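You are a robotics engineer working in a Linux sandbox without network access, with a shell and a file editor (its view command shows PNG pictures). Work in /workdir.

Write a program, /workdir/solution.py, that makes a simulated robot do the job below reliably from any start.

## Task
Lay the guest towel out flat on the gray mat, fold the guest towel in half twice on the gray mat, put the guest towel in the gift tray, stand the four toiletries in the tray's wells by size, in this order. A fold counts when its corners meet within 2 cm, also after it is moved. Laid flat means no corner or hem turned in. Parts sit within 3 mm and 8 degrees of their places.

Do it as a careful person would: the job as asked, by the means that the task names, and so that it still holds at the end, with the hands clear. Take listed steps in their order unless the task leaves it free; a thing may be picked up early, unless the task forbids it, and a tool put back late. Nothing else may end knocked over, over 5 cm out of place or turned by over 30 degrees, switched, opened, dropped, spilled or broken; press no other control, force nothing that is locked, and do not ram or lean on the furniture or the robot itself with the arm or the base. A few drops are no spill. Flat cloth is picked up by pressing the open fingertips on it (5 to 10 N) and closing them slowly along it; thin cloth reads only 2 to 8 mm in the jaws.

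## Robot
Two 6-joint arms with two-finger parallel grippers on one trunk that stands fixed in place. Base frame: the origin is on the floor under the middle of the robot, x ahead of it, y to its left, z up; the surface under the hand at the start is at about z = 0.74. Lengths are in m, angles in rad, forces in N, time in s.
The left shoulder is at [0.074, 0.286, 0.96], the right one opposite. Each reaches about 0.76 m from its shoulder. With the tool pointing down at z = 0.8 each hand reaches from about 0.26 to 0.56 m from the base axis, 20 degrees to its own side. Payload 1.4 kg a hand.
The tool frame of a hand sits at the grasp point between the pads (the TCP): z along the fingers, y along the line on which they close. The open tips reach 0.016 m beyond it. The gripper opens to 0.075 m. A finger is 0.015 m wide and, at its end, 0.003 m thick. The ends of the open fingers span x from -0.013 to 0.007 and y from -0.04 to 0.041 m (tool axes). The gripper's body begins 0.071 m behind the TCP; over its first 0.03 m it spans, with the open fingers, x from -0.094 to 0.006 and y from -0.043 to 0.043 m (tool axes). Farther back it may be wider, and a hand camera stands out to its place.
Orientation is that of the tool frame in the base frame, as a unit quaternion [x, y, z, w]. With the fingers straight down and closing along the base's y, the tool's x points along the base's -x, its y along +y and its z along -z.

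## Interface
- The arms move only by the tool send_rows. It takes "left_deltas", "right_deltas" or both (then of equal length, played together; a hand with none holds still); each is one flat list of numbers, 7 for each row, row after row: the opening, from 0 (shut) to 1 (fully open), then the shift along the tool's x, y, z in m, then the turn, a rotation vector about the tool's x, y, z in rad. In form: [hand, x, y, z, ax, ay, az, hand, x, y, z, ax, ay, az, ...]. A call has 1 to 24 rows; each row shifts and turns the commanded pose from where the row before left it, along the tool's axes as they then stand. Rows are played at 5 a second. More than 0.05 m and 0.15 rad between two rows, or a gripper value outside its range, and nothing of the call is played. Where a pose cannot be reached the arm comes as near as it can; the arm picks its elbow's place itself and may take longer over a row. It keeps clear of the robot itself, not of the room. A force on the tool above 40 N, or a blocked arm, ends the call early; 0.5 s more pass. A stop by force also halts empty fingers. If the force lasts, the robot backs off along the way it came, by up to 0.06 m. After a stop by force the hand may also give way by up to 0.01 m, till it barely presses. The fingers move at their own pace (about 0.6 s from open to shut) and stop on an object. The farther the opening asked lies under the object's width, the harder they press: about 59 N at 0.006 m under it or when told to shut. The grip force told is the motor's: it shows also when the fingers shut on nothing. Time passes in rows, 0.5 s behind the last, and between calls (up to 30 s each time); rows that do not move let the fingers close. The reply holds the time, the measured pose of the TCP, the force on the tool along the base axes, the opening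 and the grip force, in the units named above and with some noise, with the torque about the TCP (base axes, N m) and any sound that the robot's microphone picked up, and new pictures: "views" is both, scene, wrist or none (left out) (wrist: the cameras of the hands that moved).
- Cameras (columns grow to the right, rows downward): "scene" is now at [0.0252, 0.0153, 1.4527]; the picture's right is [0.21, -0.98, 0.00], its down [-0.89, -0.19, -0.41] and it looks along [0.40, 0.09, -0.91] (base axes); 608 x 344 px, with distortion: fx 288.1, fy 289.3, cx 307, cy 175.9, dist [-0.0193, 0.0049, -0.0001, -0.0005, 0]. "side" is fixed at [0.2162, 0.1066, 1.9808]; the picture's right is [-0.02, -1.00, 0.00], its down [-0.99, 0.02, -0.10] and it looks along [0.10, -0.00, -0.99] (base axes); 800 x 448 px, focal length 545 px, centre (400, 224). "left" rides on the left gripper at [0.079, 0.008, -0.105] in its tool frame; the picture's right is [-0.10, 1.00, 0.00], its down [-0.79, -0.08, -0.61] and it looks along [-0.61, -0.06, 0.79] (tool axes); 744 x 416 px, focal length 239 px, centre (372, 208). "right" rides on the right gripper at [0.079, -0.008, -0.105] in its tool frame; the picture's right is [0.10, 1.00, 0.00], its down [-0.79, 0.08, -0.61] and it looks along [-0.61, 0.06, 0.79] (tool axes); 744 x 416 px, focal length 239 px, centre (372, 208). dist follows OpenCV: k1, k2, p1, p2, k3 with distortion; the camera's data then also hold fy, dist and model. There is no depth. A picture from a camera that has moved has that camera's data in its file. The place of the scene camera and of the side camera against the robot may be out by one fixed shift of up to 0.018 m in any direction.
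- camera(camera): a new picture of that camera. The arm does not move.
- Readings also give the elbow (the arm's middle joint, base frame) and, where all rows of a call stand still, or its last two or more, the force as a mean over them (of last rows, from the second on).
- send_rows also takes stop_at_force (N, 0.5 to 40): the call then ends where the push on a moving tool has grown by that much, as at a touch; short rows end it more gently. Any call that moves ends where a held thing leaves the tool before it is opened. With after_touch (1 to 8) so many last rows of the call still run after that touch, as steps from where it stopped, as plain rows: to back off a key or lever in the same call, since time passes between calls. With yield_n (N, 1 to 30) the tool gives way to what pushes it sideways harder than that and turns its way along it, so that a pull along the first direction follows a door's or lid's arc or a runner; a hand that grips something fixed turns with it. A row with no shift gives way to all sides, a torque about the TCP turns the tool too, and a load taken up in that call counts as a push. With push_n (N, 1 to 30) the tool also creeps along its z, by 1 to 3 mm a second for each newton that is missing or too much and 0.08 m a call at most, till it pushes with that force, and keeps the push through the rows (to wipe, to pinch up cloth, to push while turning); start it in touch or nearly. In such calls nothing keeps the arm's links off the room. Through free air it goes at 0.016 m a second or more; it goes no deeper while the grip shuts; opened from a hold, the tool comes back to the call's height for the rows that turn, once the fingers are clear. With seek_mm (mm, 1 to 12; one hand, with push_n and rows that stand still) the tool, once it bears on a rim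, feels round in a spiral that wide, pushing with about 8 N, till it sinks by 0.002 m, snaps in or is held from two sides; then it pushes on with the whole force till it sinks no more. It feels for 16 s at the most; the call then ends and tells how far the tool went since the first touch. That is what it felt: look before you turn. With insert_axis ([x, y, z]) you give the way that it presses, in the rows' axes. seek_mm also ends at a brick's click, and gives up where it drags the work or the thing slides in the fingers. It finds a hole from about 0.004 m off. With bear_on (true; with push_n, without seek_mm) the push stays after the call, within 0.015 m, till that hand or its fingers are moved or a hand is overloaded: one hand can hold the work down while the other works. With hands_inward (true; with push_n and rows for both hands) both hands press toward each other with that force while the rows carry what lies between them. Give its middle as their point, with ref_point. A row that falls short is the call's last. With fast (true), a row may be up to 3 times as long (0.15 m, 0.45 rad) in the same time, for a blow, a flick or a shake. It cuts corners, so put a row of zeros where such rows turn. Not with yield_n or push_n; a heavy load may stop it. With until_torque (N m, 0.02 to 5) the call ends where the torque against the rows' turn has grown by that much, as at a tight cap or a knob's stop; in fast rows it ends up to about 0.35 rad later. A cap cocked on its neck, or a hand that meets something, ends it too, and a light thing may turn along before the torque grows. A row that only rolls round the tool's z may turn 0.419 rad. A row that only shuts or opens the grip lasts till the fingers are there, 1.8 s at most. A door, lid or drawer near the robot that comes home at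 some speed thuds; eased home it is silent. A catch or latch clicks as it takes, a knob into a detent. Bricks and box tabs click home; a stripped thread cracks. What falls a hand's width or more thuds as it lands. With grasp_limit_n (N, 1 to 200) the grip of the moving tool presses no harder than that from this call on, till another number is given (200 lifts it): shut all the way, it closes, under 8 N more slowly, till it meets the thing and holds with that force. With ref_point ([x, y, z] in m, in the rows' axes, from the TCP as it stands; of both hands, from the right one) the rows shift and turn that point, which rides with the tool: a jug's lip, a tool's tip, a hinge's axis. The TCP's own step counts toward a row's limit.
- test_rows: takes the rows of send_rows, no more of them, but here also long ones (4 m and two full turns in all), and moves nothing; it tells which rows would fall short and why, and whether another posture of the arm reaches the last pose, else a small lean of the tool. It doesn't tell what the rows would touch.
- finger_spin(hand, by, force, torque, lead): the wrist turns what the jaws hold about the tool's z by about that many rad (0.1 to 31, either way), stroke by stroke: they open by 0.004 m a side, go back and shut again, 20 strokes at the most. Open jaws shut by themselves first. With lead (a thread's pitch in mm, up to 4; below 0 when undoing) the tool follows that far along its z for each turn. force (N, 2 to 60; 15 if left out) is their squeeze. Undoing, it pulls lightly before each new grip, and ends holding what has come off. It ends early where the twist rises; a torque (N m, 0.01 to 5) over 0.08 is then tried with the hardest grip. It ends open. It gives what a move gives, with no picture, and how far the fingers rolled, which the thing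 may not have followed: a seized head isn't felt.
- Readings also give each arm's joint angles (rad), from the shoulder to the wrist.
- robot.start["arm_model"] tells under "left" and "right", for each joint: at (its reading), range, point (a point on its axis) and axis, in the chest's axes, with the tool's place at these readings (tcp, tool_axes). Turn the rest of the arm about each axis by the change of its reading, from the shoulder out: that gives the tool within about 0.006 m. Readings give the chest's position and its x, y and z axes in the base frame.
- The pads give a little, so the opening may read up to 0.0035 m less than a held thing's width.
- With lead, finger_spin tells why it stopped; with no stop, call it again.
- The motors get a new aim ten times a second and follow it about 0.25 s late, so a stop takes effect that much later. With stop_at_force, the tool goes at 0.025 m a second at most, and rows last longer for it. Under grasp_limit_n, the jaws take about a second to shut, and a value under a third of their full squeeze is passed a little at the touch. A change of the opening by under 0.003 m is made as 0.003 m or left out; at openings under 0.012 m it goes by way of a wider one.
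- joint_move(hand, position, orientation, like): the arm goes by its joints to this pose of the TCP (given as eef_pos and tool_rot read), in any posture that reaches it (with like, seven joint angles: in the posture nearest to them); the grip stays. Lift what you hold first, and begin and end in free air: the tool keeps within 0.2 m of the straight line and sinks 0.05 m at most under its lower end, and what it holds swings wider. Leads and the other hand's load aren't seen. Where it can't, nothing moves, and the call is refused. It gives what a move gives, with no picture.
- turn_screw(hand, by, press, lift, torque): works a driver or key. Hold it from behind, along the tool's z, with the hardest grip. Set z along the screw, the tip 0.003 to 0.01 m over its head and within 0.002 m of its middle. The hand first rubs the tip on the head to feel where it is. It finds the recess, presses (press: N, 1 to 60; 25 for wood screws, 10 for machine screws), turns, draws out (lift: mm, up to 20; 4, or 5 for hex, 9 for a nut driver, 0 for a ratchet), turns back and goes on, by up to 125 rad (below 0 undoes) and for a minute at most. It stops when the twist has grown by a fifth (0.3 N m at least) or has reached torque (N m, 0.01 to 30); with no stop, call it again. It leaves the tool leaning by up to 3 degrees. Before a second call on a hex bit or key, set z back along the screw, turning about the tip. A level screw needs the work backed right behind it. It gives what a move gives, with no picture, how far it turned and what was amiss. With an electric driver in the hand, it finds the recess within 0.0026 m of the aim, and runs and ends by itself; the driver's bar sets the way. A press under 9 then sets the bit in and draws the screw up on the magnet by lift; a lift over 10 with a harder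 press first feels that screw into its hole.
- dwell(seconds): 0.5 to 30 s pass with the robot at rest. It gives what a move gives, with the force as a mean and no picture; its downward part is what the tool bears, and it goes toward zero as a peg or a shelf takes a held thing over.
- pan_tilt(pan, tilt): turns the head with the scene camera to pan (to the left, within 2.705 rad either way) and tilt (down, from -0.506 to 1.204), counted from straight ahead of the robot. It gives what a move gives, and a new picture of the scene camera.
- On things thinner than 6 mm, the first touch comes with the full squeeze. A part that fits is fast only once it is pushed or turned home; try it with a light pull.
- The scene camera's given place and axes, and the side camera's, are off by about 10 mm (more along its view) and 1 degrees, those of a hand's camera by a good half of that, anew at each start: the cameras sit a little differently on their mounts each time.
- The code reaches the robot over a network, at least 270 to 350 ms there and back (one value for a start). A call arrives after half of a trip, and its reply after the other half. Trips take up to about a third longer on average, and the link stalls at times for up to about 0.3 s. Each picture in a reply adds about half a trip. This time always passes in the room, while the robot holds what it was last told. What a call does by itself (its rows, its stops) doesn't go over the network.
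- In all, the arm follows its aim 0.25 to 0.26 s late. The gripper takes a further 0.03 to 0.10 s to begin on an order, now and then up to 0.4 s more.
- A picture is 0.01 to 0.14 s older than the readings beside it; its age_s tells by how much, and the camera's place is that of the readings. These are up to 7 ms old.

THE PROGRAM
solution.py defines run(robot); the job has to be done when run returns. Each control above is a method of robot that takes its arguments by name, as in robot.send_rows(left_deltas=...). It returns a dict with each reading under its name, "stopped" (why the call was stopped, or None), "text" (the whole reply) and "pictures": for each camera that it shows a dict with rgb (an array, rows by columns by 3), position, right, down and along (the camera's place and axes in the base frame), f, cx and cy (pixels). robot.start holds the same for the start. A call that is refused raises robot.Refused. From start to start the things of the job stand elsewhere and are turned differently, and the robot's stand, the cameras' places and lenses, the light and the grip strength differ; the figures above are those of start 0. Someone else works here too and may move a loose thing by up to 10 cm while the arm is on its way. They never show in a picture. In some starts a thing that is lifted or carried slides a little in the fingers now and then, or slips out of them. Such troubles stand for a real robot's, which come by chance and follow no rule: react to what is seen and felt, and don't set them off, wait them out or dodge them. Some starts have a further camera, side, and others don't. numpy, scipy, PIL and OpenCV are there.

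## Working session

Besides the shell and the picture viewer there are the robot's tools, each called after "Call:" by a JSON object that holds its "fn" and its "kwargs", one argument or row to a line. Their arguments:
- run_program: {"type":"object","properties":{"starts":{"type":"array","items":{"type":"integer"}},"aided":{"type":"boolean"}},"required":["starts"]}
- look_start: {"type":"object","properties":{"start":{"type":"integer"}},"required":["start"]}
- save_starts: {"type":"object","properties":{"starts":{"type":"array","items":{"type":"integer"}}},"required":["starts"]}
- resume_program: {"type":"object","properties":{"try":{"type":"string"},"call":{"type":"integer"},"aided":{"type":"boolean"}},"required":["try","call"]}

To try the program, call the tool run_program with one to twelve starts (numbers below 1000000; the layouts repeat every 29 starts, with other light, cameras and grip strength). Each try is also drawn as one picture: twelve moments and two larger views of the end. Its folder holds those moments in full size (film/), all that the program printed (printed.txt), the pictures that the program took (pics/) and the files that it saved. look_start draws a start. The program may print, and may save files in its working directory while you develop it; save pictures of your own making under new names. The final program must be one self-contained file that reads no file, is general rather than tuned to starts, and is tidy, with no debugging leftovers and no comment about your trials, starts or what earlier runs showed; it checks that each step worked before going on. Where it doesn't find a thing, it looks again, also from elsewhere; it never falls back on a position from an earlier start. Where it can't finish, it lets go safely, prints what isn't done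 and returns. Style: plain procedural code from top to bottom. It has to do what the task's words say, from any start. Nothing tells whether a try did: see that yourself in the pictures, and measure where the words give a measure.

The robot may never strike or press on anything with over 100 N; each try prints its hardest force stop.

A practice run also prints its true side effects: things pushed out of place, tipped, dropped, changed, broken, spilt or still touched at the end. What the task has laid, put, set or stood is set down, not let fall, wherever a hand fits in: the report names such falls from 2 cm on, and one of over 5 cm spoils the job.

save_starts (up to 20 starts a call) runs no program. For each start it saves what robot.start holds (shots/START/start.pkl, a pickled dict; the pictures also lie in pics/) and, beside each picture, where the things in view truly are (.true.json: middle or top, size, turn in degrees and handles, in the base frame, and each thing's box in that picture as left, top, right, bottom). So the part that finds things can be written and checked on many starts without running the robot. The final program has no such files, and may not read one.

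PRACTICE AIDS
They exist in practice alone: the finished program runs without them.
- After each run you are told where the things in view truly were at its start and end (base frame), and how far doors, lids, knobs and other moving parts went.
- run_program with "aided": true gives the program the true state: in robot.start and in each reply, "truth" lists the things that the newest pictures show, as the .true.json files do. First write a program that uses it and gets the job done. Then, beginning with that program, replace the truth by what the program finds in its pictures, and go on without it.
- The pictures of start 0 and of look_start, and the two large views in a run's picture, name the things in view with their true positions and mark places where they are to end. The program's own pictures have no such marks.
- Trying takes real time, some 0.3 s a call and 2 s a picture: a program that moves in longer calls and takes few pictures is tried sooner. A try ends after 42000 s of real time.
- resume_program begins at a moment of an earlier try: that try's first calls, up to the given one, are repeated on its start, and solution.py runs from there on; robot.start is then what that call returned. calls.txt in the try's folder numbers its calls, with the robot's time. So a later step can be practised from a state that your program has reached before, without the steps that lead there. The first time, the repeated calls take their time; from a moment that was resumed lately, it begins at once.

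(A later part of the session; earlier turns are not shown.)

```bash
cd /workdir; cat src/i_fold.py src/x10.py src/dev.py src/l_main.py
```

```text
# ---------------------------------------------------------------- folding

def mirrored(grip, edge_at, depth, below):
    """The grip as it sets its edge down at a place, turned over, on so many layers."""
    return {**landing(edge_at, -grip["inward"], -grip["side"], depth, grip["layers"], MAT_TOP + LAYER * below),
            "tilt": grip["tilt"], "jaw": grip["jaw"] + 0.015}


def first_fold(rim):
    """Lift the near hem, which draws the far one within reach, and lay it on that."""
    near_left, near_right, far_right, far_left = corners_of(rim)
    along = unit(near_left - near_right)
    ahead, grips = -left_of(along), {}

    def track_of(grip):
        return [hover(grip, *stop) for stop in ((0.0, 0.03, 0.3), (-0.02, 0.15, 0.2), (0.0, 0.11, 0.0), (0.04, 0.075, -0.3))]
    for hand, corner in (("right", near_right), ("left", near_left)):
        grips[hand] = clamp(corner - SIDE[hand] * along * INSET, ahead, -1, play=0.15)
        steady_tilt(hand, grips[hand], track_of)
    if not all(take(h, grip, rim) for h, grip in grips.items()):
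        return False
    tracks = {h: track_of(grip) for h, grip in grips.items()}
    corners = {h: grip["spot"] + ahead * 0.135 + SIDE[h] * along * INSET for h, grip in grips.items()}
    backs, ends = dict.fromkeys(HANDS, 0.04), {}
    for k in range(4):
        if not carry({h: track + track[-1:] for h, track in tracks.items()}, 0.025, "wrist"):
            return False
        tw("hover")
        before = dict(backs)
        for hand, grip in grips.items():
            view, outward = seen(hand), SIDE[hand] * along
            corner = corner_near(view, corners[hand], ahead, outward) if backs[hand] > 0.015 else None
            width = width_near(view, fingertip(hand)[:2] + ahead * 0.01, ahead, -outward)
            log("far", hand, corners[hand], corner, width, backs[hand], (corners[hand] - fingertip(hand)[:2]) @ ahead)
            if corner is not None and length(corner - corners[hand]) < (0.015 if k else 0.05):
                corners[hand] = corner
            if k and width and width > 0.138:
                backs[hand] = max(backs[hand] - np.clip(1.6 * (width - 0.133), 0.01, 0.022), 0.005)
            ends[hand] = mirrored(grip, corners[hand] - outward * (INSET - 0.003) + along * V["glide"][hand], 0.032, 1)
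            fit_turn(hand, ends[hand])
        if k and backs == before:
            break
        tracks = {h: [hover(end, backs[h], 0.042, 0.3)] for h, end in ends.items()}
    if not carry({h: [hover(end, 0.7 * backs[h], 0.02, 0.2), hover(end, 0.0, 0.016, 0.0)] for h, end in ends.items()}, 0.012):
        return False
    set_down(ends, 0.035)
    return True


def second_fold(rim):
    """Lay the strip's right end on its left one."""
    near_left, near_right, far_right, far_left = corners_of(rim)
    along = unit(far_left - far_right)
    outward = -left_of(along)
    grip = clamp(far_right + unit(near_right - far_right) * V["from2"], along, 1, V["depth2"], 2, play=0.15)
    span = length(far_left - far_right) - grip["depth"]

    def track_of(grip):
        return [hover(grip, *stop) for stop in ((0.012, 0.035, 0.5), (0.06, 0.045, 0.4), (0.45 * span, 0.06, 0.0), (span - 0.095, 0.055, -0.35))]
    log("fold2", steady_tilt("left", grip, track_of))
    if not take("left", grip, rim) or not carry({"left": track_of(grip) + track_of(grip)[-1:]}, 0.025, "wrist"):
        return False
    tw("hover2")
    corner = corner_near(seen("left"), far_left, along, outward)
    log("end", far_left, corner)
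    if corner is None or length(corner - far_left) > 0.025:
        corner = far_left
    end = mirrored(grip, corner - outward * (V["from2"] - 0.003), grip["depth"] + 0.021, 2)
    fit_turn("left", end)
    if not carry({"left": [hover(end, -0.006, 0.045, 0.3)] * 2}, 0.015, DEV_VIEWS):
        return False
    tw("hover2")
    set_down({"left": end}, 0.05)
    return True

DEV_VIEWS,DEV_SCENE,DEV_BOTH='wrist',None,'both'
def pat(goals,floor):
    wishes={h:aimed_angles(h)*[1,0,1] for h in goals}
    move({h:[air_step(h,at(xy,floor+0.05),wishes[h],0.004,2),air_step(h,at(xy,floor+0.012),wishes[h],0.004,3)] for h,xy in goals.items()})
    for h in goals: press(h,6.5); log('pat',h,fingertip(h),goals[h])
    move({h:[air_step(h,aimed_tip(h)+UP*0.06,wishes[h],0.04,3),step()] for h in goals},views='wrist'); tw('patted')
def frame(rim):
    nl,nr,fr,fl=corners_of(rim); along=unit(fl+nl-fr-nr); return np.array([nl,nr,fr,fl]),along,-left_of(along)
def push(rim,how):
    corners,along,out=frame(rim); c=state['T'][:,:2]
    d=unit(along+out) if how=='v' else along; s=c@d; side=left_of(d)
    lat=(c@side).mean()+(0 if how=='v' else 0.025); jaw=0.024 if how=='v' else 0.03
    lead=-0.005 if how=='v' else 0.007
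    a,b=d*(s.max()+lead+0.014)+side*lat,d*(max(s.min(),s.max()-0.03)+lead-0.008)+side*lat
    wish=(heading(d),0,0)
    travel({'left':(at(a,MAT_TOP+0.04),wish)},jaw)
    leg=air_step('left',at(a,MAT_TOP+0.008),wish,jaw,3); move({'left':[leg]}); settle({'left':leg[:2]}); press('left',6.5)
    p=state['aim']['left'][0]; log('push down',fingertip('left')-at(a,MAT_TOP))
    move({'left':[step(p+at(b-a,-0.001)),step(rows=2)]},0.005,'wrist'); log('pushed',fingertip('left')-at(b,MAT_TOP)); tw('pushed')
    move({'left':[step(p+at(b-a+d*0.012,0.004),rows=2),step(p+at(b-a+d*0.012,0.06),rows=2)]})
    return True
def scoop(rim):
    corners,along,out=frame(rim); c=state['T'][:,:2]; s=c@along
    edge_at=along*s.max()+out*((c@out).mean()-0.025)
    grip=clamp(edge_at,-along,-1,0.065,4,play=0.15); fit_turn('left',grip)
    tip,angles=clamp_pose(grip,grip['jaw'],*grip['turn']); travel({'left':(tip+UP*0.06,angles)},JAW)
    over=clamp_step(grip,grip['jaw'],UP*0.015,3); move({'left':[over]}); settle({'left':over[:2]}); press('left',6.5)
    sunk=aimed_tip('left')-tip; last=0.065-min(np.ptp(s),0.025)-0.004
    move({'left':[clamp_step(grip,j,sunk) for j in np.linspace(grip['jaw'],last,7)]+[step(rows=2)]},views='wrist'); tw('pushed')
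    move({'left':[clamp_step(grip,JAW,sunk,3),clamp_step(grip,JAW,sunk+UP*0.06,3)]})
    return True
def beam(rim,d):
    corners,along,out=frame(rim)
    grip=nip((corners[0]+corners[3])/2-along*d+out*0.005,out,-1,JAW,4)
    if not take('left',grip,rim): return False
    tw('nipped')
    if not carry({'left':[hover(grip,0,z,0) for z in (0.05,0.12,0.12)]},0.02,'both'): return False
    tw('lifted4'); log('hull',true_thing('guest towel')['corners'])
    if not carry({'left':[hover(grip,0,0.04,0)]},0.015): return False
    set_down({'left':grip}); return True
def hang_carry(rim,how):
    corners,along,out=frame(rim); inward=-along
    grip=nip(corners[3]-out*0.045+inward*0.045,inward,-1,JAW,4)
    if how=='crease': inward=along; grip=clamp((corners[1]+corners[2])/2,inward,1,0.055,4,play=0.15)
    hang=LONG/2-0.06; end=dict(grip) if how=='nip' else landing(grip['spot']-inward*grip['depth'],inward,1,grip['depth'],4,MAT_TOP,0.1)
    steady_tilt('left',end,lambda g:laying(g,hang,0.01))
    if not take('left',grip,rim): return False
    tw('nipped'); lean=0.3 if how=='nip' else 0.6
    if not carry({'left':[hover(grip,*s) for s in ((0.005,0.04,lean),(0.04,0.1,0.7*lean),(0.09,0.16,0.2),(0.11,0.2,0.0))]},0.03,'wrist'): return False
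    tw('lifted4'); track=laying(end,hang,0.01)
    if not carry({'left':track[:1]*4},0.03) or not carry({'left':track},0.022): return False
    set_down({'left':end}); return True
OPS={'v':lambda r:push(r,'v'),'flat':lambda r:push(r,'flat'),'scoop':scoop,'b5':lambda r:beam(r,0.05),'b7':lambda r:beam(r,0.07),'b9':lambda r:beam(r,0.09),
     'nip':lambda r:hang_carry(r,'nip'),'crease':lambda r:hang_carry(r,'crease')}
def run(robot):
    global V
    n=startno(); robot=Spy(robot); begin(robot); v=n//29%12; state['late']=200
    g=[(0,0),(0.012,0.012),(0.022,0.008)][v%3]
    V=dict(glide=dict(right=g[0],left=g[1]),from2=(0.04,0.06)[v//3%2],depth2=(0.035,0.026)[v//6],
           ops=[('v','b5','flat','b9','nip'),('flat','b9','v','crease','b5'),('scoop','b7','v','nip','flat'),('b5','v','b7','scoop','crease')][v%4]); log(V)
    if 'fake' in os.getcwd(): survey(); truth_solids()
    else: log('survey',look_around(),state.get('mat'),state.get('tray'),true_thing('gift tray'),state['solids'].get('board'),true_thing('black prep board'))
    state['place']=work_place(); log('place',state['place'])
    rim=lay_flat()
    if rim is None: return
    log('FLAT'); state['fine']=True
    if not first_fold(rim): return log('MISS')
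    c=state['T']; y=np.argsort(c[:,1]); tops={'right':c[y[:2]][c[y[:2],2].argmax()],'left':c[y[2:]][c[y[2:],2].argmax()]}
    pat({h:tops[h][:2]+[-0.01,-0.012*SIDE[h]] for h in HANDS},MAT_TOP+0.007)
    park(HANDS); rim,shown=towel_outline(0.749); c=tw('fold1'); log('uneven',unevenness(rim,shown,np.array([SHORT/2,LONG])),corners_of(rim))
    if state['reply']['time_s']>290: return
    if not second_fold(rim): return log('MISS')
    c=state['T']; pat({'left':c[c[:,2].argmax(),:2]-0.012},MAT_TOP+0.014)
    park(HANDS); rim,shown=towel_outline(0.757); c=tw('fold2'); log('uneven',unevenness(rim,shown,np.array([SHORT/2,LONG/2])),corners_of(rim))
    for how in V['ops']:
        if state['reply']['time_s']>345 or np.ptp(c[:,:2],axis=0).max()>0.07 and 'fake' not in os.getcwd(): return
        log('op',how)
        if not OPS[how](rim): log('MISS'); let_go()
        park(HANDS); rim,shown=towel_outline(0.757); c=tw('after '+how)

# ---- DEV
import os, pickle, time as _time
np.set_printoptions(precision=4,suppress=True,linewidth=200)
def startno(): return int(os.getcwd().split('start')[-1].split('_')[0])
def log(*a):
    with open('log.txt','a') as f: print(f"[{state['reply']['time_s']:.0f}]" if state else '',*a,file=f)
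class Spy:
    def __init__(s,robot):
        os.makedirs('pics',exist_ok=True); s.r=robot; s.start=robot.start; s.Refused=robot.Refused; s.seen=set(os.listdir('pics')); s.n=0; s.t0=_time.time(); s.truth=robot.start.get('truth'); s.known={}; s.note(s.truth)
        s.rec('start',{},robot.start,sorted(f for f in s.seen if f.endswith('png')))
    def note(s,t):
        for th in (t if isinstance(t,list) else t['things']) if t else []:
            if 'centre' in th: s.known[th['name']]=th
    def rec(s,name,kw,r,files):
        d={k:v for k,v in r.items() if k!='pictures'}
        d['pictures']={c:{k:v for k,v in p.items() if k!='rgb'} for c,p in (r.get('pictures') or {}).items()}
        with open('trace.pkl','ab') as f: pickle.dump(dict(n=s.n,call=name,kw=kw,reply=d,files=files,real=_time.time()-s.t0,aim=dict(state.get('aim',{})),mount=dict(state.get('mount',{})),st={k:state.get(k) for k in ('error','head','cast','mat','mount','tray','solids','things')}),f)
    def __getattr__(s,name):
        fn=getattr(s.r,name)
        def call(**kw):
            r=fn(**kw); s.n+=1
            now=set(os.listdir('pics')); files=sorted(f for f in now-s.seen if f.endswith('png')); s.seen=now
            s.rec(name,kw,r,files)
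            if r.get('truth'): s.truth=r['truth']; s.note(s.truth)
            hs=[h for h in HANDS if h+'_deltas' in kw]
            with open('log.txt','a') as f:
                print(f"  #{s.n} t={r.get('time_s')} real={_time.time()-s.t0:.0f} {name}",{k:(len(v)//7 if 'deltas' in k else v) for k,v in kw.items()},
                  *[f"{h[0]} {r[h+'_eef_pos']} F{r[h+'_ft_force']} w{r[h+'_grip_width']} g{r[h+'_finger_force']}" for h in hs if h+'_eef_pos' in r],(r.get('stopped') or '')[:90],['NOTE '+l[:170] for l in r['text'].split('\n') if 'out of reach' in l or 'leant' in l or 'sound' in l or 'thud' in l] or '',files,file=f)
            return r
        return call
def true_thing(name): return state['robot'].known.get(name)
def tw(tag=''):
    T=true_thing('guest towel')
    if T is None: log(tag,'no towel'); return state.get('T')
    c=np.array(T['own_corners']); state['T']=c
    log(tag,'TOWEL',c.tolist(),'open',T['lies_open'],'top',T['top_z'],'edges',np.round(np.linalg.norm(c-np.roll(c,-1,0),axis=1),3),'diag',np.round(np.linalg.norm(c[:2]-c[2:],axis=1),3))
    return c
def truth_solids():
    t,b=true_thing('gift tray'),true_thing('black prep board')
    if t: state['tray']=np.array([*t['centre'][:2],np.radians(t['yaw'])]); state['solids'].update(tray_solids(state['tray']))
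    state['solids']['board']=(np.array([*b['centre'][:2],np.radians(b['yaw']+90)]) if b else state['mat']+[-0.01,-0.28,0],BOARD_HALF,0,BOARD_TOP)
    for k in ['hand cream pot','bath salts tube','rose oil vial','balm stick']:
        t=true_thing(k)
        if t: state['solids'][k]=(np.array([*t['centre'][:2],0]),np.zeros(2),max(t['size'][:2])/2,t['foot_top_z'][1])
def next_job():
    import json,fcntl
    with open('/workdir/tmp/queue.json','r+') as f:
        fcntl.flock(f,fcntl.LOCK_EX); q=json.load(f); job=q.pop(0); f.seek(0); f.truncate(); json.dump(q,f)
    return job
def restore(run):
    t=state['reply']['time_s']; tr=[]
    with open(f'/workdir/runs/{run}/trace.pkl','rb') as f:
        while True:
            try: tr.append(pickle.load(f))
            except EOFError: break
    k=min(range(len(tr)-1),key=lambda k:abs((tr[k]['reply'].get('time_s') or -9)-t))
    state.update({a:b for a,b in tr[k+1]['st'].items() if b is not None}); state['aim']=tr[k+1]['aim']
    state['sent']={h:reading_for(h,*state['aim'][h]) for h in HANDS}
    state['jaw']={h:(0.0 if grip_width(h)<0.015 else min(grip_width(h),JAW)) for h in HANDS}
    for e in tr[:k+1]: state['robot'].note(e['reply'].get('truth'))
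    log('restored',run,tr[k]['n'],t,tr[k]['reply']['time_s'])
def play(legs,**k):
    return move({h:[l[h] for l in legs] for h in legs[0]},**k)
NAMES={'pot':'hand cream pot','tube':'bath salts tube','vial':'rose oil vial','balm':'balm stick'}
def off_truth(name,foot,axes):
    t=true_thing(NAMES[name])
    return 'no truth' if t is None else f"off {np.round((foot+axes[:,2]*TOILETRIES[name][4]/2-t['centre'])*1000,1)} tilt {np.degrees(np.arccos(min(axes[2,2],1))):.0f}/{t['tilt']}"
def truth_in_well(name):
    t,y=true_thing(NAMES[name]),true_thing('gift tray')
    if t is None or y is None: return 'no truth'
    return f"TRUE {np.round((t['centre'][:2]-from_frame([WELL_LINE,WELLS[name][0]],np.array([*y['centre'][:2],np.radians(y['yaw'])])))*1000,1)} z {t['foot_top_z'][0]} tilt {t['tilt']}"
def true_pair(a,b):
    if state.get('T') is None: return '??'
    return ''.join('ABCD'[d.argmin()] if d.min()<0.02 else '-' for d in [length(state['T'][:,:2]-p) for p in (a,b)])
def dev_late(): return state['reply']['time_s']>state.get('late',1e9)


# ---------------------------------------------------------------- the job

def look_around():
    """Learn how the robot stands, and where mat, tray, board and toiletries are; returns whether all of them showed."""
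    if not any(survey() and state["tray"] is not None for _ in range(3)):
        return False
    note_tray(state["tray"])
    for view in other_views():
        board = find_board(view, state["tray"])
        if board is not None:
            state["solids"]["board"] = board, BOARD_HALF, 0.0, BOARD_TOP
            break
    take_stock(set())
    return True
```

```bash
cd /workdir; grep -n "reach_margin" src/[a-l]_*.py; cat src/d_survey.py src/e_tray.py
```

```text
src/a_base.py:102:def reach_margin(hand, p, R):
src/f_hand.py:54:    lack = np.maximum(1 - reach_margin(hand, places, axes) / 0.09, 0)
src/h_cloth.py:47:            lack = lack + shortfall(hand, tip, axes, jaw) + np.maximum(0.5 - reach_margin(hand, pressed, axes) / 0.09, 0)
src/k_wells.py:86:    margin = np.minimum(*(reach_margin(hand, places + UP * z, R) for z in (-0.005, 0.06)))

# ---------------------------------------------------------------- the table

MAT, MAT_TOP = np.array([0.2, 0.45]), 0.7413
PARK = {"left": (np.array([0.09, 0.55, 0.98]), tool_axes(1.4)), "right": (np.array([0.26, -0.48, 0.98]), tool_axes(-0.4))}
TOUR = {"left": [(0.40, 0.30, 0.98, 0.0, 0.45), (0.33, 0.10, 0.94, -1.6, 0.0), (0.25, 0.50, 0.92, -0.6, 0.0),
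                 (0.38, 0.46, 0.94, 1.8, 0.25)],
        "right": [(0.36, -0.33, 0.98, 0.0, 0.45), (0.33, -0.28, 0.94, 1.4, 0.0), (0.26, 0.04, 0.93, 0.2, 0.2),
                  (0.38, 0.10, 0.94, 2.2, 0.55)]}
ARM_SPREAD = np.array([0.012, 0.012, 0.012, 0.06, 0.05, 0.06, 0.03, 0.004, 0.007, 0.005, 0.01, 0.01, 0.01])
PLAY = np.array([0.005] * 3 + [0.001] * 3)
HEAD_SPREAD = np.array([0.015] * 3 + [0.015] * 3)


def plan_grid(cell, low=(0.0, -0.6), high=(0.9, 1.0)):
    return np.stack(np.meshgrid(np.arange(low[0], high[0], cell), np.arange(low[1], high[1], cell), indexing="ij"), -1)


def in_frame(points, pose):
    """Points in the frame of something that lies at pose (x, y, heading)."""
    d = np.asarray(points)[..., :2] - pose[:2]
    return np.stack([d @ ray(pose[2]), d @ left_of(ray(pose[2]))], -1)


def from_frame(points, pose):
    points = np.asarray(points, float)
    return pose[:2] + points[..., :1] * ray(pose[2]) + points[..., 1:2] * left_of(ray(pose[2]))


def box_distance(local, half):
    d = np.abs(local) - half
    return length(np.maximum(d, 0)) + np.minimum(d.max(-1), 0)


def best_match(layers, grid, pattern, size, angles):
    """The pose at which a pattern (weights for each layer, by place in its own frame) fits best, and its score."""
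    cell = grid[1, 0, 0] - grid[0, 0, 0]
    span = np.arange(-int(size / cell), int(size / cell) + 1) * cell
    local = np.stack(np.meshgrid(span, span, indexing="ij"), -1)
    best = -np.inf, None
    for angle in angles:
        weights = pattern(in_frame(local, np.array([0.0, 0.0, angle])))
        score = sum(cv2.filter2D(layer, -1, w.astype(np.float32), borderType=cv2.BORDER_CONSTANT)
                    for layer, w in zip(layers, weights))
        if score.max() > best[0]:
            best = score.max(), np.append(grid[np.unravel_index(score.argmax(), score.shape)], angle)
    return best[1], best[0]


def share(mask):
    return mask / max(mask.sum(), 1)


def find_mat(view):
    grid = plan_grid(0.008)
    wood = sample(ramp(view["yellow"], 0.15, 0.3), project(view, at(grid, TABLE)))

    def pattern(local):
        d = box_distance(local, MAT)
        return [share((d > 0) & (d < 0.024)) - 0.5 * share((d < 0) & (d > -0.024)) - 2 * share(d < 0)]
    pose, score = best_match([wood], grid, pattern, 0.55, np.radians(np.arange(-20, 21, 2)))
    return pose if score > 0.25 else None


def rectangle_edges(pose, half, z, channel, inward, count=24):
    corners = at(from_frame(half * np.array([[1, 1], [-1, 1], [-1, -1], [1, -1]]), pose), z)
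    return np.vstack([straight_edge(a, b, at(left_of(unit(b - a)), 0.0) * inward, channel, count=count)
                      for a, b in zip(corners, np.roll(corners, -1, 0))])


def calibrate(views, mat):
    """Fit the mat's place and the errors of both arms and of all cameras to the mat's edges."""
    slots = {"scene": np.arange(3, 9), "left": np.arange(9, 22), "right": np.arange(22, 35)}
    home = {h: reading(h, state["robot"].start) for h in HANDS}
    home_lines = {h: joint_lines(h, *home[h]) for h in HANDS}

    def error_of(name, x):
        error = x[slots[name]]
        if name in HANDS:
            error[7:10] += home[name][0] + error[7:10] - true_pose(name, *home[name], error, home_lines[name])[0]
        return error

    def sights(with_tray):
        found = []
        for k, view in enumerate(views):
            own = 38 + 6 * k + np.arange(6)
            used = np.concatenate([np.arange(3), slots[view["name"]], own, [35, 36, 37]])
            bright = np.percentile(view["light"][view["yellow"] >= np.percentile(view["yellow"], 85)], 75)
            shaded = view["hidden"] | (view["light"] < bright - 0.6) | (view["maps"][TRAY] > 0.7)

            def posed(x, view=view, own=own):
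                return nudged(placed(view, error_of(view["name"], x)), x[own] * (view["name"] in HANDS))
            found.append((lambda x, posed=posed, shaded=shaded: (
                {**posed(x), "hidden": shaded}, rectangle_edges(x[:3], MAT, MAT_TOP, WARM, 1, 50)), used))
            if with_tray:
                found.append((lambda x, posed=posed, eye=posed(x)["p"]: (posed(x), tray_edges(x[35:38], eye)[::2]), used))
        return found
    spread = np.concatenate([[0.03] * 3, HEAD_SPREAD, ARM_SPREAD, ARM_SPREAD, [0.03] * 3, *[PLAY] * len(views)])
    x = np.append(mat, np.zeros(len(spread) - 3))
    centre = x.copy()
    x, counts = fit_outlines(sights(False), x, spread, (40, 28, 18, 11, 7, 4))
    state["mat"] = x[:3]
    tray = find_tray(placed(views[0], error_of("scene", x)))
    if tray is not None:
        x[35:38] = centre[35:38] = tray
        x = fit_outlines(sights(True), x, spread, (5, 4, 3), centre)[0]
    names = np.array([view["name"] for view in views])
    if any(counts[names == name, 1].sum() < 0.3 * counts[names == name, 0].sum() for name in slots):
        return False
    state.update(mat=x[:3], head=error_of("scene", x), error={h: error_of(h, x) for h in HANDS})
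    state["aim"] = {h: true_pose(h, *state["sent"][h]) for h in HANDS}
    state["tray"] = None if tray is None else x[35:38]
    for name in slots:
        tints = []
        for view in (placed(view) for view in views if view["name"] == name):
            pixels = project(view, at(from_frame(plan_grid(0.02, -MAT + 0.03, MAT - 0.03), x[:3]), TABLE))
            free = (sample(view["hidden"], pixels, 1.0) == 0) & (sample(view["light"], pixels) > 4.3)
            tint = np.column_stack([sample(view["red"], pixels[free]), sample(view["yellow"], pixels[free])])
            tints.append(tint[length(tint) < 0.15] + view["cast"])
        if len(np.vstack(tints)) > 20:
            state["cast"][name] = tuple(np.median(np.vstack(tints), 0))
    return True


def survey():
    """Show the mat to all cameras, and learn from its edges how arms and cameras really stand."""
    state["robot"].pan_tilt(pan=0.3, tilt=1.1)
    replies = []
    for stops in zip(*TOUR.values()):
        paths = {h: [step(stop[:3], tool_axes(stop[3], stop[4], bearing(h, stop)), JAW), step()]
                 for h, stop in zip(TOUR, stops)}
        if not move(paths, speed=0.1, views="wrist"):
            return False
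        replies.append(state["reply"])
    move({h: [step(*PARK[h])] for h in HANDS}, speed=0.1)
    scene = look("scene")
    views = [scene]
    for hand in HANDS:
        lightest = np.max([reply["pictures"][hand]["rgb"] for reply in replies], 0)
        error = mount_error({**picture(hand, replies[0]), "rgb": lightest})
        if error is None:
            return False
        state["mount"][hand] = error
        views += [seen(hand, reply) for reply in replies]
    mat = find_mat(scene)
    return mat is not None and calibrate(views, mat)


# ---------------------------------------------------------------- the tray

TRAY_HALF = np.array([0.127, 0.12])
BOARD_HALF = np.array([0.165, 0.135])
WALL, BOARD_TOP, FLOOR, STRIP_TOP, RIM = 0.005, 0.75, 0.7565, 0.769, 0.774
STRIP, WELL_LINE, COMPARTMENT = 0.0507, 0.0862, np.array([-0.036, 0.0])
WELLS = {"pot": (0.0818, 0.026), "vial": (0.0199, 0.0153), "tube": (-0.0381, 0.0193), "balm": (-0.092, 0.0113)}


def tray_edges(pose, seen_from):
    """The tray's outline; its frame's x runs from the towel's compartment to the wells."""
    local = in_frame(seen_from, pose)
    count = 24 if seen_from[2] > 1.2 else 48
    rows = []
    for n in np.array([[1.0, 0, 0], [-1, 0, 0], [0, 1, 0], [0, -1, 0]]):
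        t = at(left_of(n), 0.0)
        out, half = np.abs(n[:2]) @ TRAY_HALF, np.abs(t[:2]) @ TRAY_HALF
        beyond = local @ n[:2] - out
        a, b = n * out - t * half, n * out + t * half
        z = BOARD_TOP + 0.001 if beyond > 0 else RIM
        rows.append(straight_edge(at(a, z), at(b, z), n, TRAY, beyond < 0.03 or count > 24, count))
        rows.append(straight_edge(at(a, RIM), at(b, RIM), n, LIGHT, beyond > 0.012, count))
        a, b = n * (out - WALL) - t * (half - WALL), n * (out - WALL) + t * (half - WALL)
        a[0], b[0] = min(a[0], STRIP), min(b[0], STRIP)
        shown, top = local @ n[:2] < a @ n - 0.03, STRIP_TOP if n[0] > 0 else RIM
        rows.append(straight_edge(at(a, top), at(b, top), -n, LIGHT, shown))
        rows.append(straight_edge(at(a, FLOOR), at(b, FLOOR), n, LIGHT, shown))
    for along, radius in WELLS.values():
        centre = np.array([WELL_LINE, along])
        n = at(ray(heading(centre - local) + np.linspace(-1.1, 1.1, 14)), 0.0)
        slant = length(centre - local) / (seen_from[2] - RIM)
        rows.append(edge(at(centre, STRIP_TOP) + n * radius, at(left_of(n), 0.0), -n, LIGHT, slant > 0.2))
        rows.append(edge(at(centre, FLOOR) + n * radius, at(left_of(n), 0.0), n, LIGHT, 0.2 < slant < 80 * radius)[3:-3])
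    rows = np.vstack(rows)
    rows[:, :9] = (rows[:, :9].reshape(-1, 3) @ turn(UP * pose[2]).T).reshape(-1, 9)
    rows[:, :2] += pose[:2]
    return rows


def tray_solids(pose):
    """The tray as boxes that the hands keep clear of."""
    (u, v), wall = TRAY_HALF, WALL / 2
    boxes = [((0, 0), (u, v), FLOOR), (((u + STRIP) / 2, 0), ((u - STRIP) / 2, v), STRIP_TOP)]
    for sign in (1, -1):
        boxes += [((sign * (u - wall), 0), (wall, v), RIM), ((0, sign * (v - wall)), (u, wall), RIM)]
    return {f"tray {k}": (np.append(from_frame(middle, pose), pose[2]), np.array(half), 0.0, top)
            for k, (middle, half, top) in enumerate(boxes)}


def fit_tray(view, pose, windows=(4, 3, 2), spread=(0.02, 0.02, 0.1)):
    pose, counts = fit_outlines([(lambda x: (view, tray_edges(x, view["p"])), range(3))], pose, spread, windows)
    return pose, counts[0]


def find_tray(view):
    grid = plan_grid(0.006, (0.1, -0.5), (0.85, 0.8))
    brown = sample(view["maps"][TRAY], project(view, at(grid, RIM - 0.005)))
    brown *= box_distance(in_frame(grid, state["mat"]), MAT) < 0.12

    def pattern(local):
        d = box_distance(local, TRAY_HALF)
        return [0.5 * share(d < 0) + 0.5 * share((d < 0) & (d > -0.02)) - share((d > 0) & (d < 0.02))]
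    rough, score = best_match([brown], grid, pattern, 0.2, np.radians(np.arange(0, 90, 3)))
    if score < 0.4:
        return None
    fits = [fit_tray(view, rough + [0, 0, k * np.pi / 2], (6, 4, 3, 2)) for k in range(4)]
    pose, counts = max(fits, key=lambda fit: fit[1][1] / max(fit[1][0], 1))
    return pose if counts[1] > 0.3 * counts[0] else None


def find_board(view, tray):
    """The dark board that tray and toiletries stand on; the robot's plate may hide its near side."""
    grid = plan_grid(0.005, (0.0, -0.5), (0.85, 0.8))
    light = sample(view["light"], project(view, at(grid, BOARD_TOP)))
    off_mat = box_distance(in_frame(grid, state["mat"]), MAT)
    dark = ramp(np.percentile(light[off_mat < 0], 75) - light, 0.3, 0.55) - 0.5
    dark *= (box_distance(in_frame(grid, tray), TRAY_HALF) > 0.012) & (off_mat < 0.02) & (grid[..., 0] > 0.2)

    def pattern(local):
        d = box_distance(local, BOARD_HALF)
        return [share((d < 0) & (d > -0.03)) + share(d < 0) - share((d > 0) & (d < 0.015))]
    pose, score = best_match([dark.astype(np.float32)], grid, pattern, 0.24, state["mat"][2] + np.radians(np.arange(-15, 16, 3)))
    clear = {**view, "hidden": view["maps"][TRAY] > 0.5}
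    sight = (lambda x: (clear, rectangle_edges(x, BOARD_HALF, BOARD_TOP, LIGHT, 1, 40)), range(3))
    return fit_outlines([sight], pose, (0.02, 0.02, 0.05), (6, 4, 3))[0] if score > 0.1 else None
```

```bash
cd /workdir; cat tools/build.sh tools/fake.py tools/ev.py; sed -n '/def move_to_tray/,$p' tmp/src_ctx7/i_fold.py; sed -n '/^def note_tray/,/^def tray_near/p' src/k_wells.py
```

```text
#!/bin/bash
cd /workdir; cat $(for n in "$@"; do echo src/$n.py; done) > solution.py; python -m py_compile solution.py && wc -l solution.py
# offline smoke test: flat-shaded pictures, perfect arms, towel follows a script
import sys,pickle,numpy as np,os,json,importlib.util,cv2,copy,time
sys.path.insert(0,'/workdir/tools')
import viz
from scipy.spatial.transform import Rotation as Rot
class Fake:
    class Refused(Exception): pass
    def __init__(s,n,mod):
        s.start=pickle.load(open(f'/workdir/shots/{n%29}/start.pkl','rb')); s.m=mod; s.T=viz.truth(n)
        s.start['truth']=list(s.T.values()); s.r=dict(s.start); s.k=0; s.mount={}; s.releases=0; s.held=False; s.shut=False
        for h in('left','right'):
            p,R=s.pose(s.start,h); q=s.start['pictures'][h]; s.mount[h]=R.T@(np.array(q['position'])-p),R.T@np.column_stack([q['right'],q['down'],q['along']])
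        s.head=dict(s.start['pictures']['scene']); s.mat=np.array(s.T['gray mat_top']['top'][:2])
    def pose(s,r,h): return np.array(r[h+'_eef_pos']),Rot.from_quat(r[h+'_tool_rot']).as_matrix()
    def towel(s):
        k=s.releases-1; m=s.m; f=lambda P:m.from_frame(np.array(P),m.state['place'])
        if k<0:
            e=pickle.load(open('/workdir/tmp/rims.pkl','rb'))[0]; o=s.mat-[0.371,0.19]; return e[4][:,:2]+o,e[2][::3]+o
        if k==0: P=f([[0.06,0.15],[0.06,-0.18],[0.3,-0.06],[0.31,0.15]]); return P[[3,0,1,2]],P
        if k==1 and s.held and s.r['left_eef_pos'][2]>0.79 and s.r['right_eef_pos'][2]>0.79 and s.r['left_grip_width']<0.01 and s.r['right_grip_width']<0.01: P=f([[0.02,0.188],[0.02,-0.188],[0.155,-0.188],[0.155,0.188]])
        elif k==1: P=f([[0,0.188],[0,-0.188],[0.258,-0.188],[0.258,0.188]])
        elif k==2: P=f([[0.02,0.188],[0.02,-0.188],[0.15,-0.188],[0.15,0.188]])
        else: P=f([[0.025,0.188],[0.025,0.005],[0.155,0.005],[0.155,0.188]])
        return P,P
    def render(s,name,r):
        q=dict(s.head if name=='scene' else s.start['pictures'][name])
        if name!='scene':
            p,R=s.pose(r,name); cp,cR=s.mount[name]; A=R@cR; q.update(position=p+R@cp,right=A[:,0],down=A[:,1],along=A[:,2])
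        q={k:(np.array(v) if isinstance(v,list) else v) for k,v in q.items()}
        if q.get('dist') is None: q.pop('dist',None)
        im=np.zeros_like(q['rgb']); im[:]=(200,155,105)
        def poly(P,col):
            P=np.concatenate([np.linspace(a,b,20) for a,b in zip(P,np.roll(P,-1,0))]); uv=viz.proj(q,P)-0.5; uv=np.clip(uv[np.isfinite(uv).all(1)],-9000,9000)
            if len(uv)>2: cv2.fillPoly(im,[np.round(uv*16).astype(np.int32)],col,cv2.LINE_AA,4)
        poly(viz.rect(s.mat,[0.4,0.9],0,0.7413)[::30],(150,150,150))
        b=s.T['black prep board']; poly(viz.rect(b['centre'],b['size'],b['yaw'],0.75)[::30],(70,70,72))
        b=s.T['gift tray']; poly(viz.rect(b['centre'],b['size'],b['yaw'],0.774)[::30],(105,80,70))
        P=s.towel()[1]; poly(np.c_[P,np.full(len(P),0.745)],(160,135,200))
        if name!='scene':
            for side in(1,-1):
                uv=viz.proj(q,p+s.m.finger_points(r[name+'_grip_width']+0.002,side)@R.T)-0.5; cv2.fillConvexPoly(im,cv2.convexHull(np.round(uv).astype(np.int32)),(35,35,35))
        q['rgb']=im; return q
    def done(s,r,cams):
        r['pictures']={c:s.render(c,r) for c in cams}; t=copy.deepcopy(s.start['truth'])
        for x in t:
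            if x['name']=='guest towel': x['own_corners']=np.c_[s.towel()[0],np.full(4,0.743)].tolist(); x['lies_open']=1.0 if s.releases==2 else 0.4
        r['truth']=t; s.r=r; return r
    def pan_tilt(s,pan,tilt):
        a=np.array([np.cos(pan)*np.cos(tilt),np.sin(pan)*np.cos(tilt),-np.sin(tilt)]); r=np.array([np.sin(pan),-np.cos(pan),0])
        s.head.update(along=a,right=r,down=np.cross(a,r)); return s.done(dict(s.r),['scene'])
    def camera(s,camera): return s.done(dict(s.r),[camera])
    def send_rows(s,**k):
        r=dict(s.r); lim=3 if k.get('fast') else 1; s.k+=1; hs=[h for h in('left','right') if h+'_deltas' in k]; r['stopped']=None; r['text']=''
        for h in hs:
            p,R=s.pose(r,h)
            rows=np.array(k[h+'_deltas']).reshape(-1,7); assert 1<=len(rows)<=24
            bad=9;room=9
            for row in rows:
                assert np.linalg.norm(row[1:4])<=0.05*lim+1e-9 and np.linalg.norm(row[4:])<=0.15*lim+1e-9
                p=p+R@row[1:4];R=R@Rot.from_rotvec(row[4:]).as_matrix()
                bad=min(bad,s.m.reach_margin(h,p,R)); room=min(room,s.m.clearance(p+s.m.hand_points(h,row[0]*0.075)@R.T).min())
            if bad<0 or room<0: print('  call',s.k,h,'margin',round(float(bad),3),'room',round(float(room),3),p.round(3),s.m.joint_angles(h,p,R)[0].round(1))
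            if 'push_n' in k: p=p+R[:,2]*(0.7445-p[2]-0.016*R[2,2])/R[2,2]; s.held=True
            r[h+'_eef_pos']=p.tolist();r[h+'_tool_rot']=Rot.from_matrix(R).as_quat().tolist();r[h+'_grip_width']=max(0.005,row[0]*0.075)
        if s.held and 'push_n' not in k and row[0]>0.1 and all(r[h+'_grip_width']>0.01 for h in('left','right')) and s.shut: s.held=False; s.releases+=1
        s.shut=any(r[h+'_grip_width']<0.01 for h in('left','right'))
        r['time_s']+=len(rows)*0.2+0.9
        return s.done(r,{'wrist':hs,'scene':['scene'],'both':hs+['scene']}.get(k.get('views'),[]))
for n in map(int,sys.argv[1:]):
    d=f'/workdir/tmp/fake_start{n}'; os.system(f'rm -rf {d}; mkdir -p {d}/pics'); os.chdir(d); t0=time.time()
    sp=importlib.util.spec_from_file_location('sol','/workdir/solution.py');m=importlib.util.module_from_spec(sp);sp.loader.exec_module(m)
    f=Fake(n,m); m.run(f); print(n,'ok sim',round(f.r['time_s']),'calls',f.k,'real',round(time.time()-t0)); sys.stdout.flush(); os.system('grep -E "${PAT:-MISS}" log.txt | grep -v TOWEL | grep -v "^  #" | head -20')
# per-start event table: fold 1 (top - bottom per side), then the 4-corner stack after each step
import sys,re,glob,os,numpy as np
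np.set_printoptions(precision=1,suppress=True,linewidth=200)
def events(d):
    out=[]; n=0
    for l in open(d+'/log.txt'):
        if l.startswith('  #'): n=int(l.split()[0][1:]); continue
        m=re.match(r'\[(\d+)\] ([\w ]+?) TOWEL (\[\[.*\]\]) open ([\d.]+) top ([\d.]+)',l)
        if m: out.append((m.group(2),np.array(eval(m.group(3)))*100,n,int(m.group(1)),float(m.group(5))))
        elif ' FLAT' in l or ' MISS' in l or '] op ' in l or '] far ' in l: out.append((l.split(' ',1)[1].strip(),None,n,0,0))
    return out
def runs(k): return sorted(glob.glob(f'/workdir/runs/{k}_start*'),key=lambda s:int(s.split('start')[-1]))
def span(c,k=2): return np.linalg.norm((c[:,None]-c)[...,:k],axis=-1).max()
if __name__=='__main__':
  for d in runs(sys.argv[1]):
    E=events(d); tags=[e[0] for e in E]
    if 'fold1' not in tags: continue
    c=E[tags.index('fold1')][1]; y=np.argsort(c[:,1]); R=y[:2][np.argsort(c[y[:2],2])]; L=y[2:][np.argsort(c[y[2:],2])]
    print(d.split('start')[-1],open(d+'/log.txt').readline()[4:90].strip())
    if sys.argv[2]=='1':
        F=E[tags.index('FLAT'):tags.index('fold1')+1]; hov=[e[1] for e in F if e[0]=='hover'][-1]
        for h,(lo,u) in (('right',R),('left',L)):
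            ws=[e[0].split()[-3:] for e in F if e[0].startswith('far '+h)]
            print('  ',h[0],'W/F',' '.join('%s/%.1f'%(w[0] if w[0]=='None' else '%.1f'%(float(w[0])*100),float(w[2])*100) for w in ws),'drag(%+.1f %+.1f)'%tuple([e[1] for e in F if e[0]=='pinned'][0][lo,:2]-hov[lo,:2]),' '.join('%s(%+.1f %+.1f %.1f)'%(e[0][:4],*(e[1][u]-e[1][lo])) for e in F if e[0] in('opened','lifted','patted')))
    else:
        order=[L[0],L[1],R[1],R[0]]; op=''
        for t,c,n,ts,top in E[tags.index('fold1')+1:]:
            if c is None: op=t; continue
            if t.split()[0] not in sys.argv[2].split(','): continue
            r=c[order]-[*c[:,:2].mean(0),74.13]
            print('   %-12s'%t,' '.join('(%+.1f %+.1f %.1f)'%(q[1],q[0],q[2]) for q in r),'span %.1f at %.1f %.1f top %.1f #%d'%(span(c),*c[:,:2].mean(0),top*100-74.13,n))
def move_to_tray(rim, how, tray=True):
    """Take all four layers by their open end, and lay the towel into the tray."""
    corners = corners_of(rim)
    near_left, near_right, far_right, far_left = corners
    inward = unit(far_right + near_right - far_left - near_left)
    edge_at = far_left + unit(near_left - far_left) * V["from3"]
    grip = nip(edge_at + inward * 0.05, inward, -1, JAW, 4) if how == "nip" else clamp(edge_at, inward, -1, 0.058, 4, play=0.15)
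    if how == "crease":
        inward = -inward
        grip = clamp((far_right + near_right) / 2, inward, 1, 0.055, 4, play=0.15)
    side = grip["side"]
    to_middle = in_frame(corners.mean(0), np.append(grip["spot"], heading(inward)))
    hang, options = LONG / 2 - 0.06, []
    for lie in state["tray"][2] + np.array([0.5, -0.5]) * np.pi if tray else [heading(inward)]:
        middle = from_frame([(STRIP - TRAY_HALF[0] + WALL) / 2, 0.0], state["tray"]) if tray else corners.mean(0)
        spot, floor = from_frame(-to_middle + [0.005, 0], np.append(middle, lie)), FLOOR if tray else MAT_TOP
        end = nip(spot, ray(lie), side, JAW, 4, floor) if how == "nip" else landing(spot - ray(lie) * grip["depth"], ray(lie), side, grip["depth"], 4, floor, 0.1)
        options.append((steady_tilt("left", end, lambda grip: laying(grip, hang, 0.01)), end))
    log("into", how, [(round(c, 2), l["turn"], l["spot"]) for c, l in options])
    end = min(options, key=lambda option: option[0])[1]
    if not take("left", grip, rim):
        return False
    lean = 0.3 if how == "nip" else 0.6
    lift = [hover(grip, *stop) for stop in ((0.005, 0.04, lean), (0.04, 0.1, 0.7 * lean), (0.09, 0.16, 0.2), (0.11, 0.22, 0.0))]
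    if not carry({"left": lift}, 0.03, DEV_BOTH):
        return False
    tw("lifted4")
    track = laying(end, hang, 0.01)
    start, first, (top, wish) = aimed_tip("left"), aimed_angles("left"), track[0]
    last = unwound("left", top, wish)
    if tray and not carry({"left": [(start + (at(top, 0.98) - start) * t, first + (last - first) * t) for t in (0.25, 0.5, 0.75, 1)]}, 0.04):
        return False
    if not carry({"left": track[:1] * 4}, 0.03) or not carry({"left": track}, 0.022):
        return False
    set_down({"left": end})
    return True
def note_tray(pose):
    state["tray"] = pose
    state["solids"].update(tray_solids(pose))
    if "towel" in state["solids"]:
        state["solids"]["towel"] = np.append(from_frame(COMPARTMENT, pose), pose[2]), np.array([0.06, 0.09]), 0.0, 0.785


def well(name, tray=None):
    return at(from_frame([WELL_LINE, WELLS[name][0]], state["tray"] if tray is None else tray), FLOOR)


def without_load(view):
    """The picture with the towel and the toiletries blanked out."""
    return without_things({**view, "hidden": view["hidden"] | grown(cloth(view) > 0.5, 2)}, state["things"])


def other_views():
    """Pictures of the table from the head and then from the hands, each taken only when it is asked for."""
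    park(HANDS)
    yield look("scene")
    for pan in (-0.3, 0.8):
        view = seen("scene", state["robot"].pan_tilt(pan=pan, tilt=1.1))
        state["robot"].pan_tilt(pan=0.3, tilt=1.1)
        yield view
    for hand, x, y in (("right", 0.36, -0.28), ("right", 0.33, -0.05), ("left", 0.33, 0.1), ("left", 0.36, 0.45)):
        travel({hand: ([x, y, 0.97], (bearing(hand, [x, y]), 0.0, 0.3))}, JAW, "wrist")
        view = seen(hand)
        park([hand])
        yield view


def shows(view, name, foot, axes):
    """Whether a picture has a toiletry's colour where it would be at this pose."""
    body, cap = thing_pixels(view, name, foot, axes)
    return own_colour(view, name)[grown(body | cap, 2)].sum() > 0.25 * (cap if name == "pot" else body).sum() > 1


def take_stock(stood):
    """Note anew where the tray and the toiletries are; returns those of the stood ones that are still in their wells."""
    known, tray = {}, None
    for view in other_views():
        if tray is None:
            tray = tray_near(without_load(view))
            if tray is not None and (length(tray - state["tray"]) > 0.03 or length(tray[:2] - state["tray"][:2]) > 0.008):
                note_tray(tray)
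        for name in [name for name in ("pot", "tube", "balm", "vial") if name not in known]:
            pose = (well(name), np.eye(3)) if name in stood else state["things"].get(name)
            if pose is None or not shows(view, name, *pose):
                pose = find_thing(without_things(view, known), name, state["mat"][:2], 0.7)
            if pose is not None:
                known[name] = pose
                note_thing(name, *pose)
        if tray is not None and len(known) == len(TOILETRIES):
            break
    state["things"] = known
    log("stock", tray, [(name, off_truth(name, *pose)) for name, pose in known.items()])
    return {name for name in stood if name in known and length(known[name][0][:2] - well(name)[:2]) < 0.02}


def tray_near(view):
```

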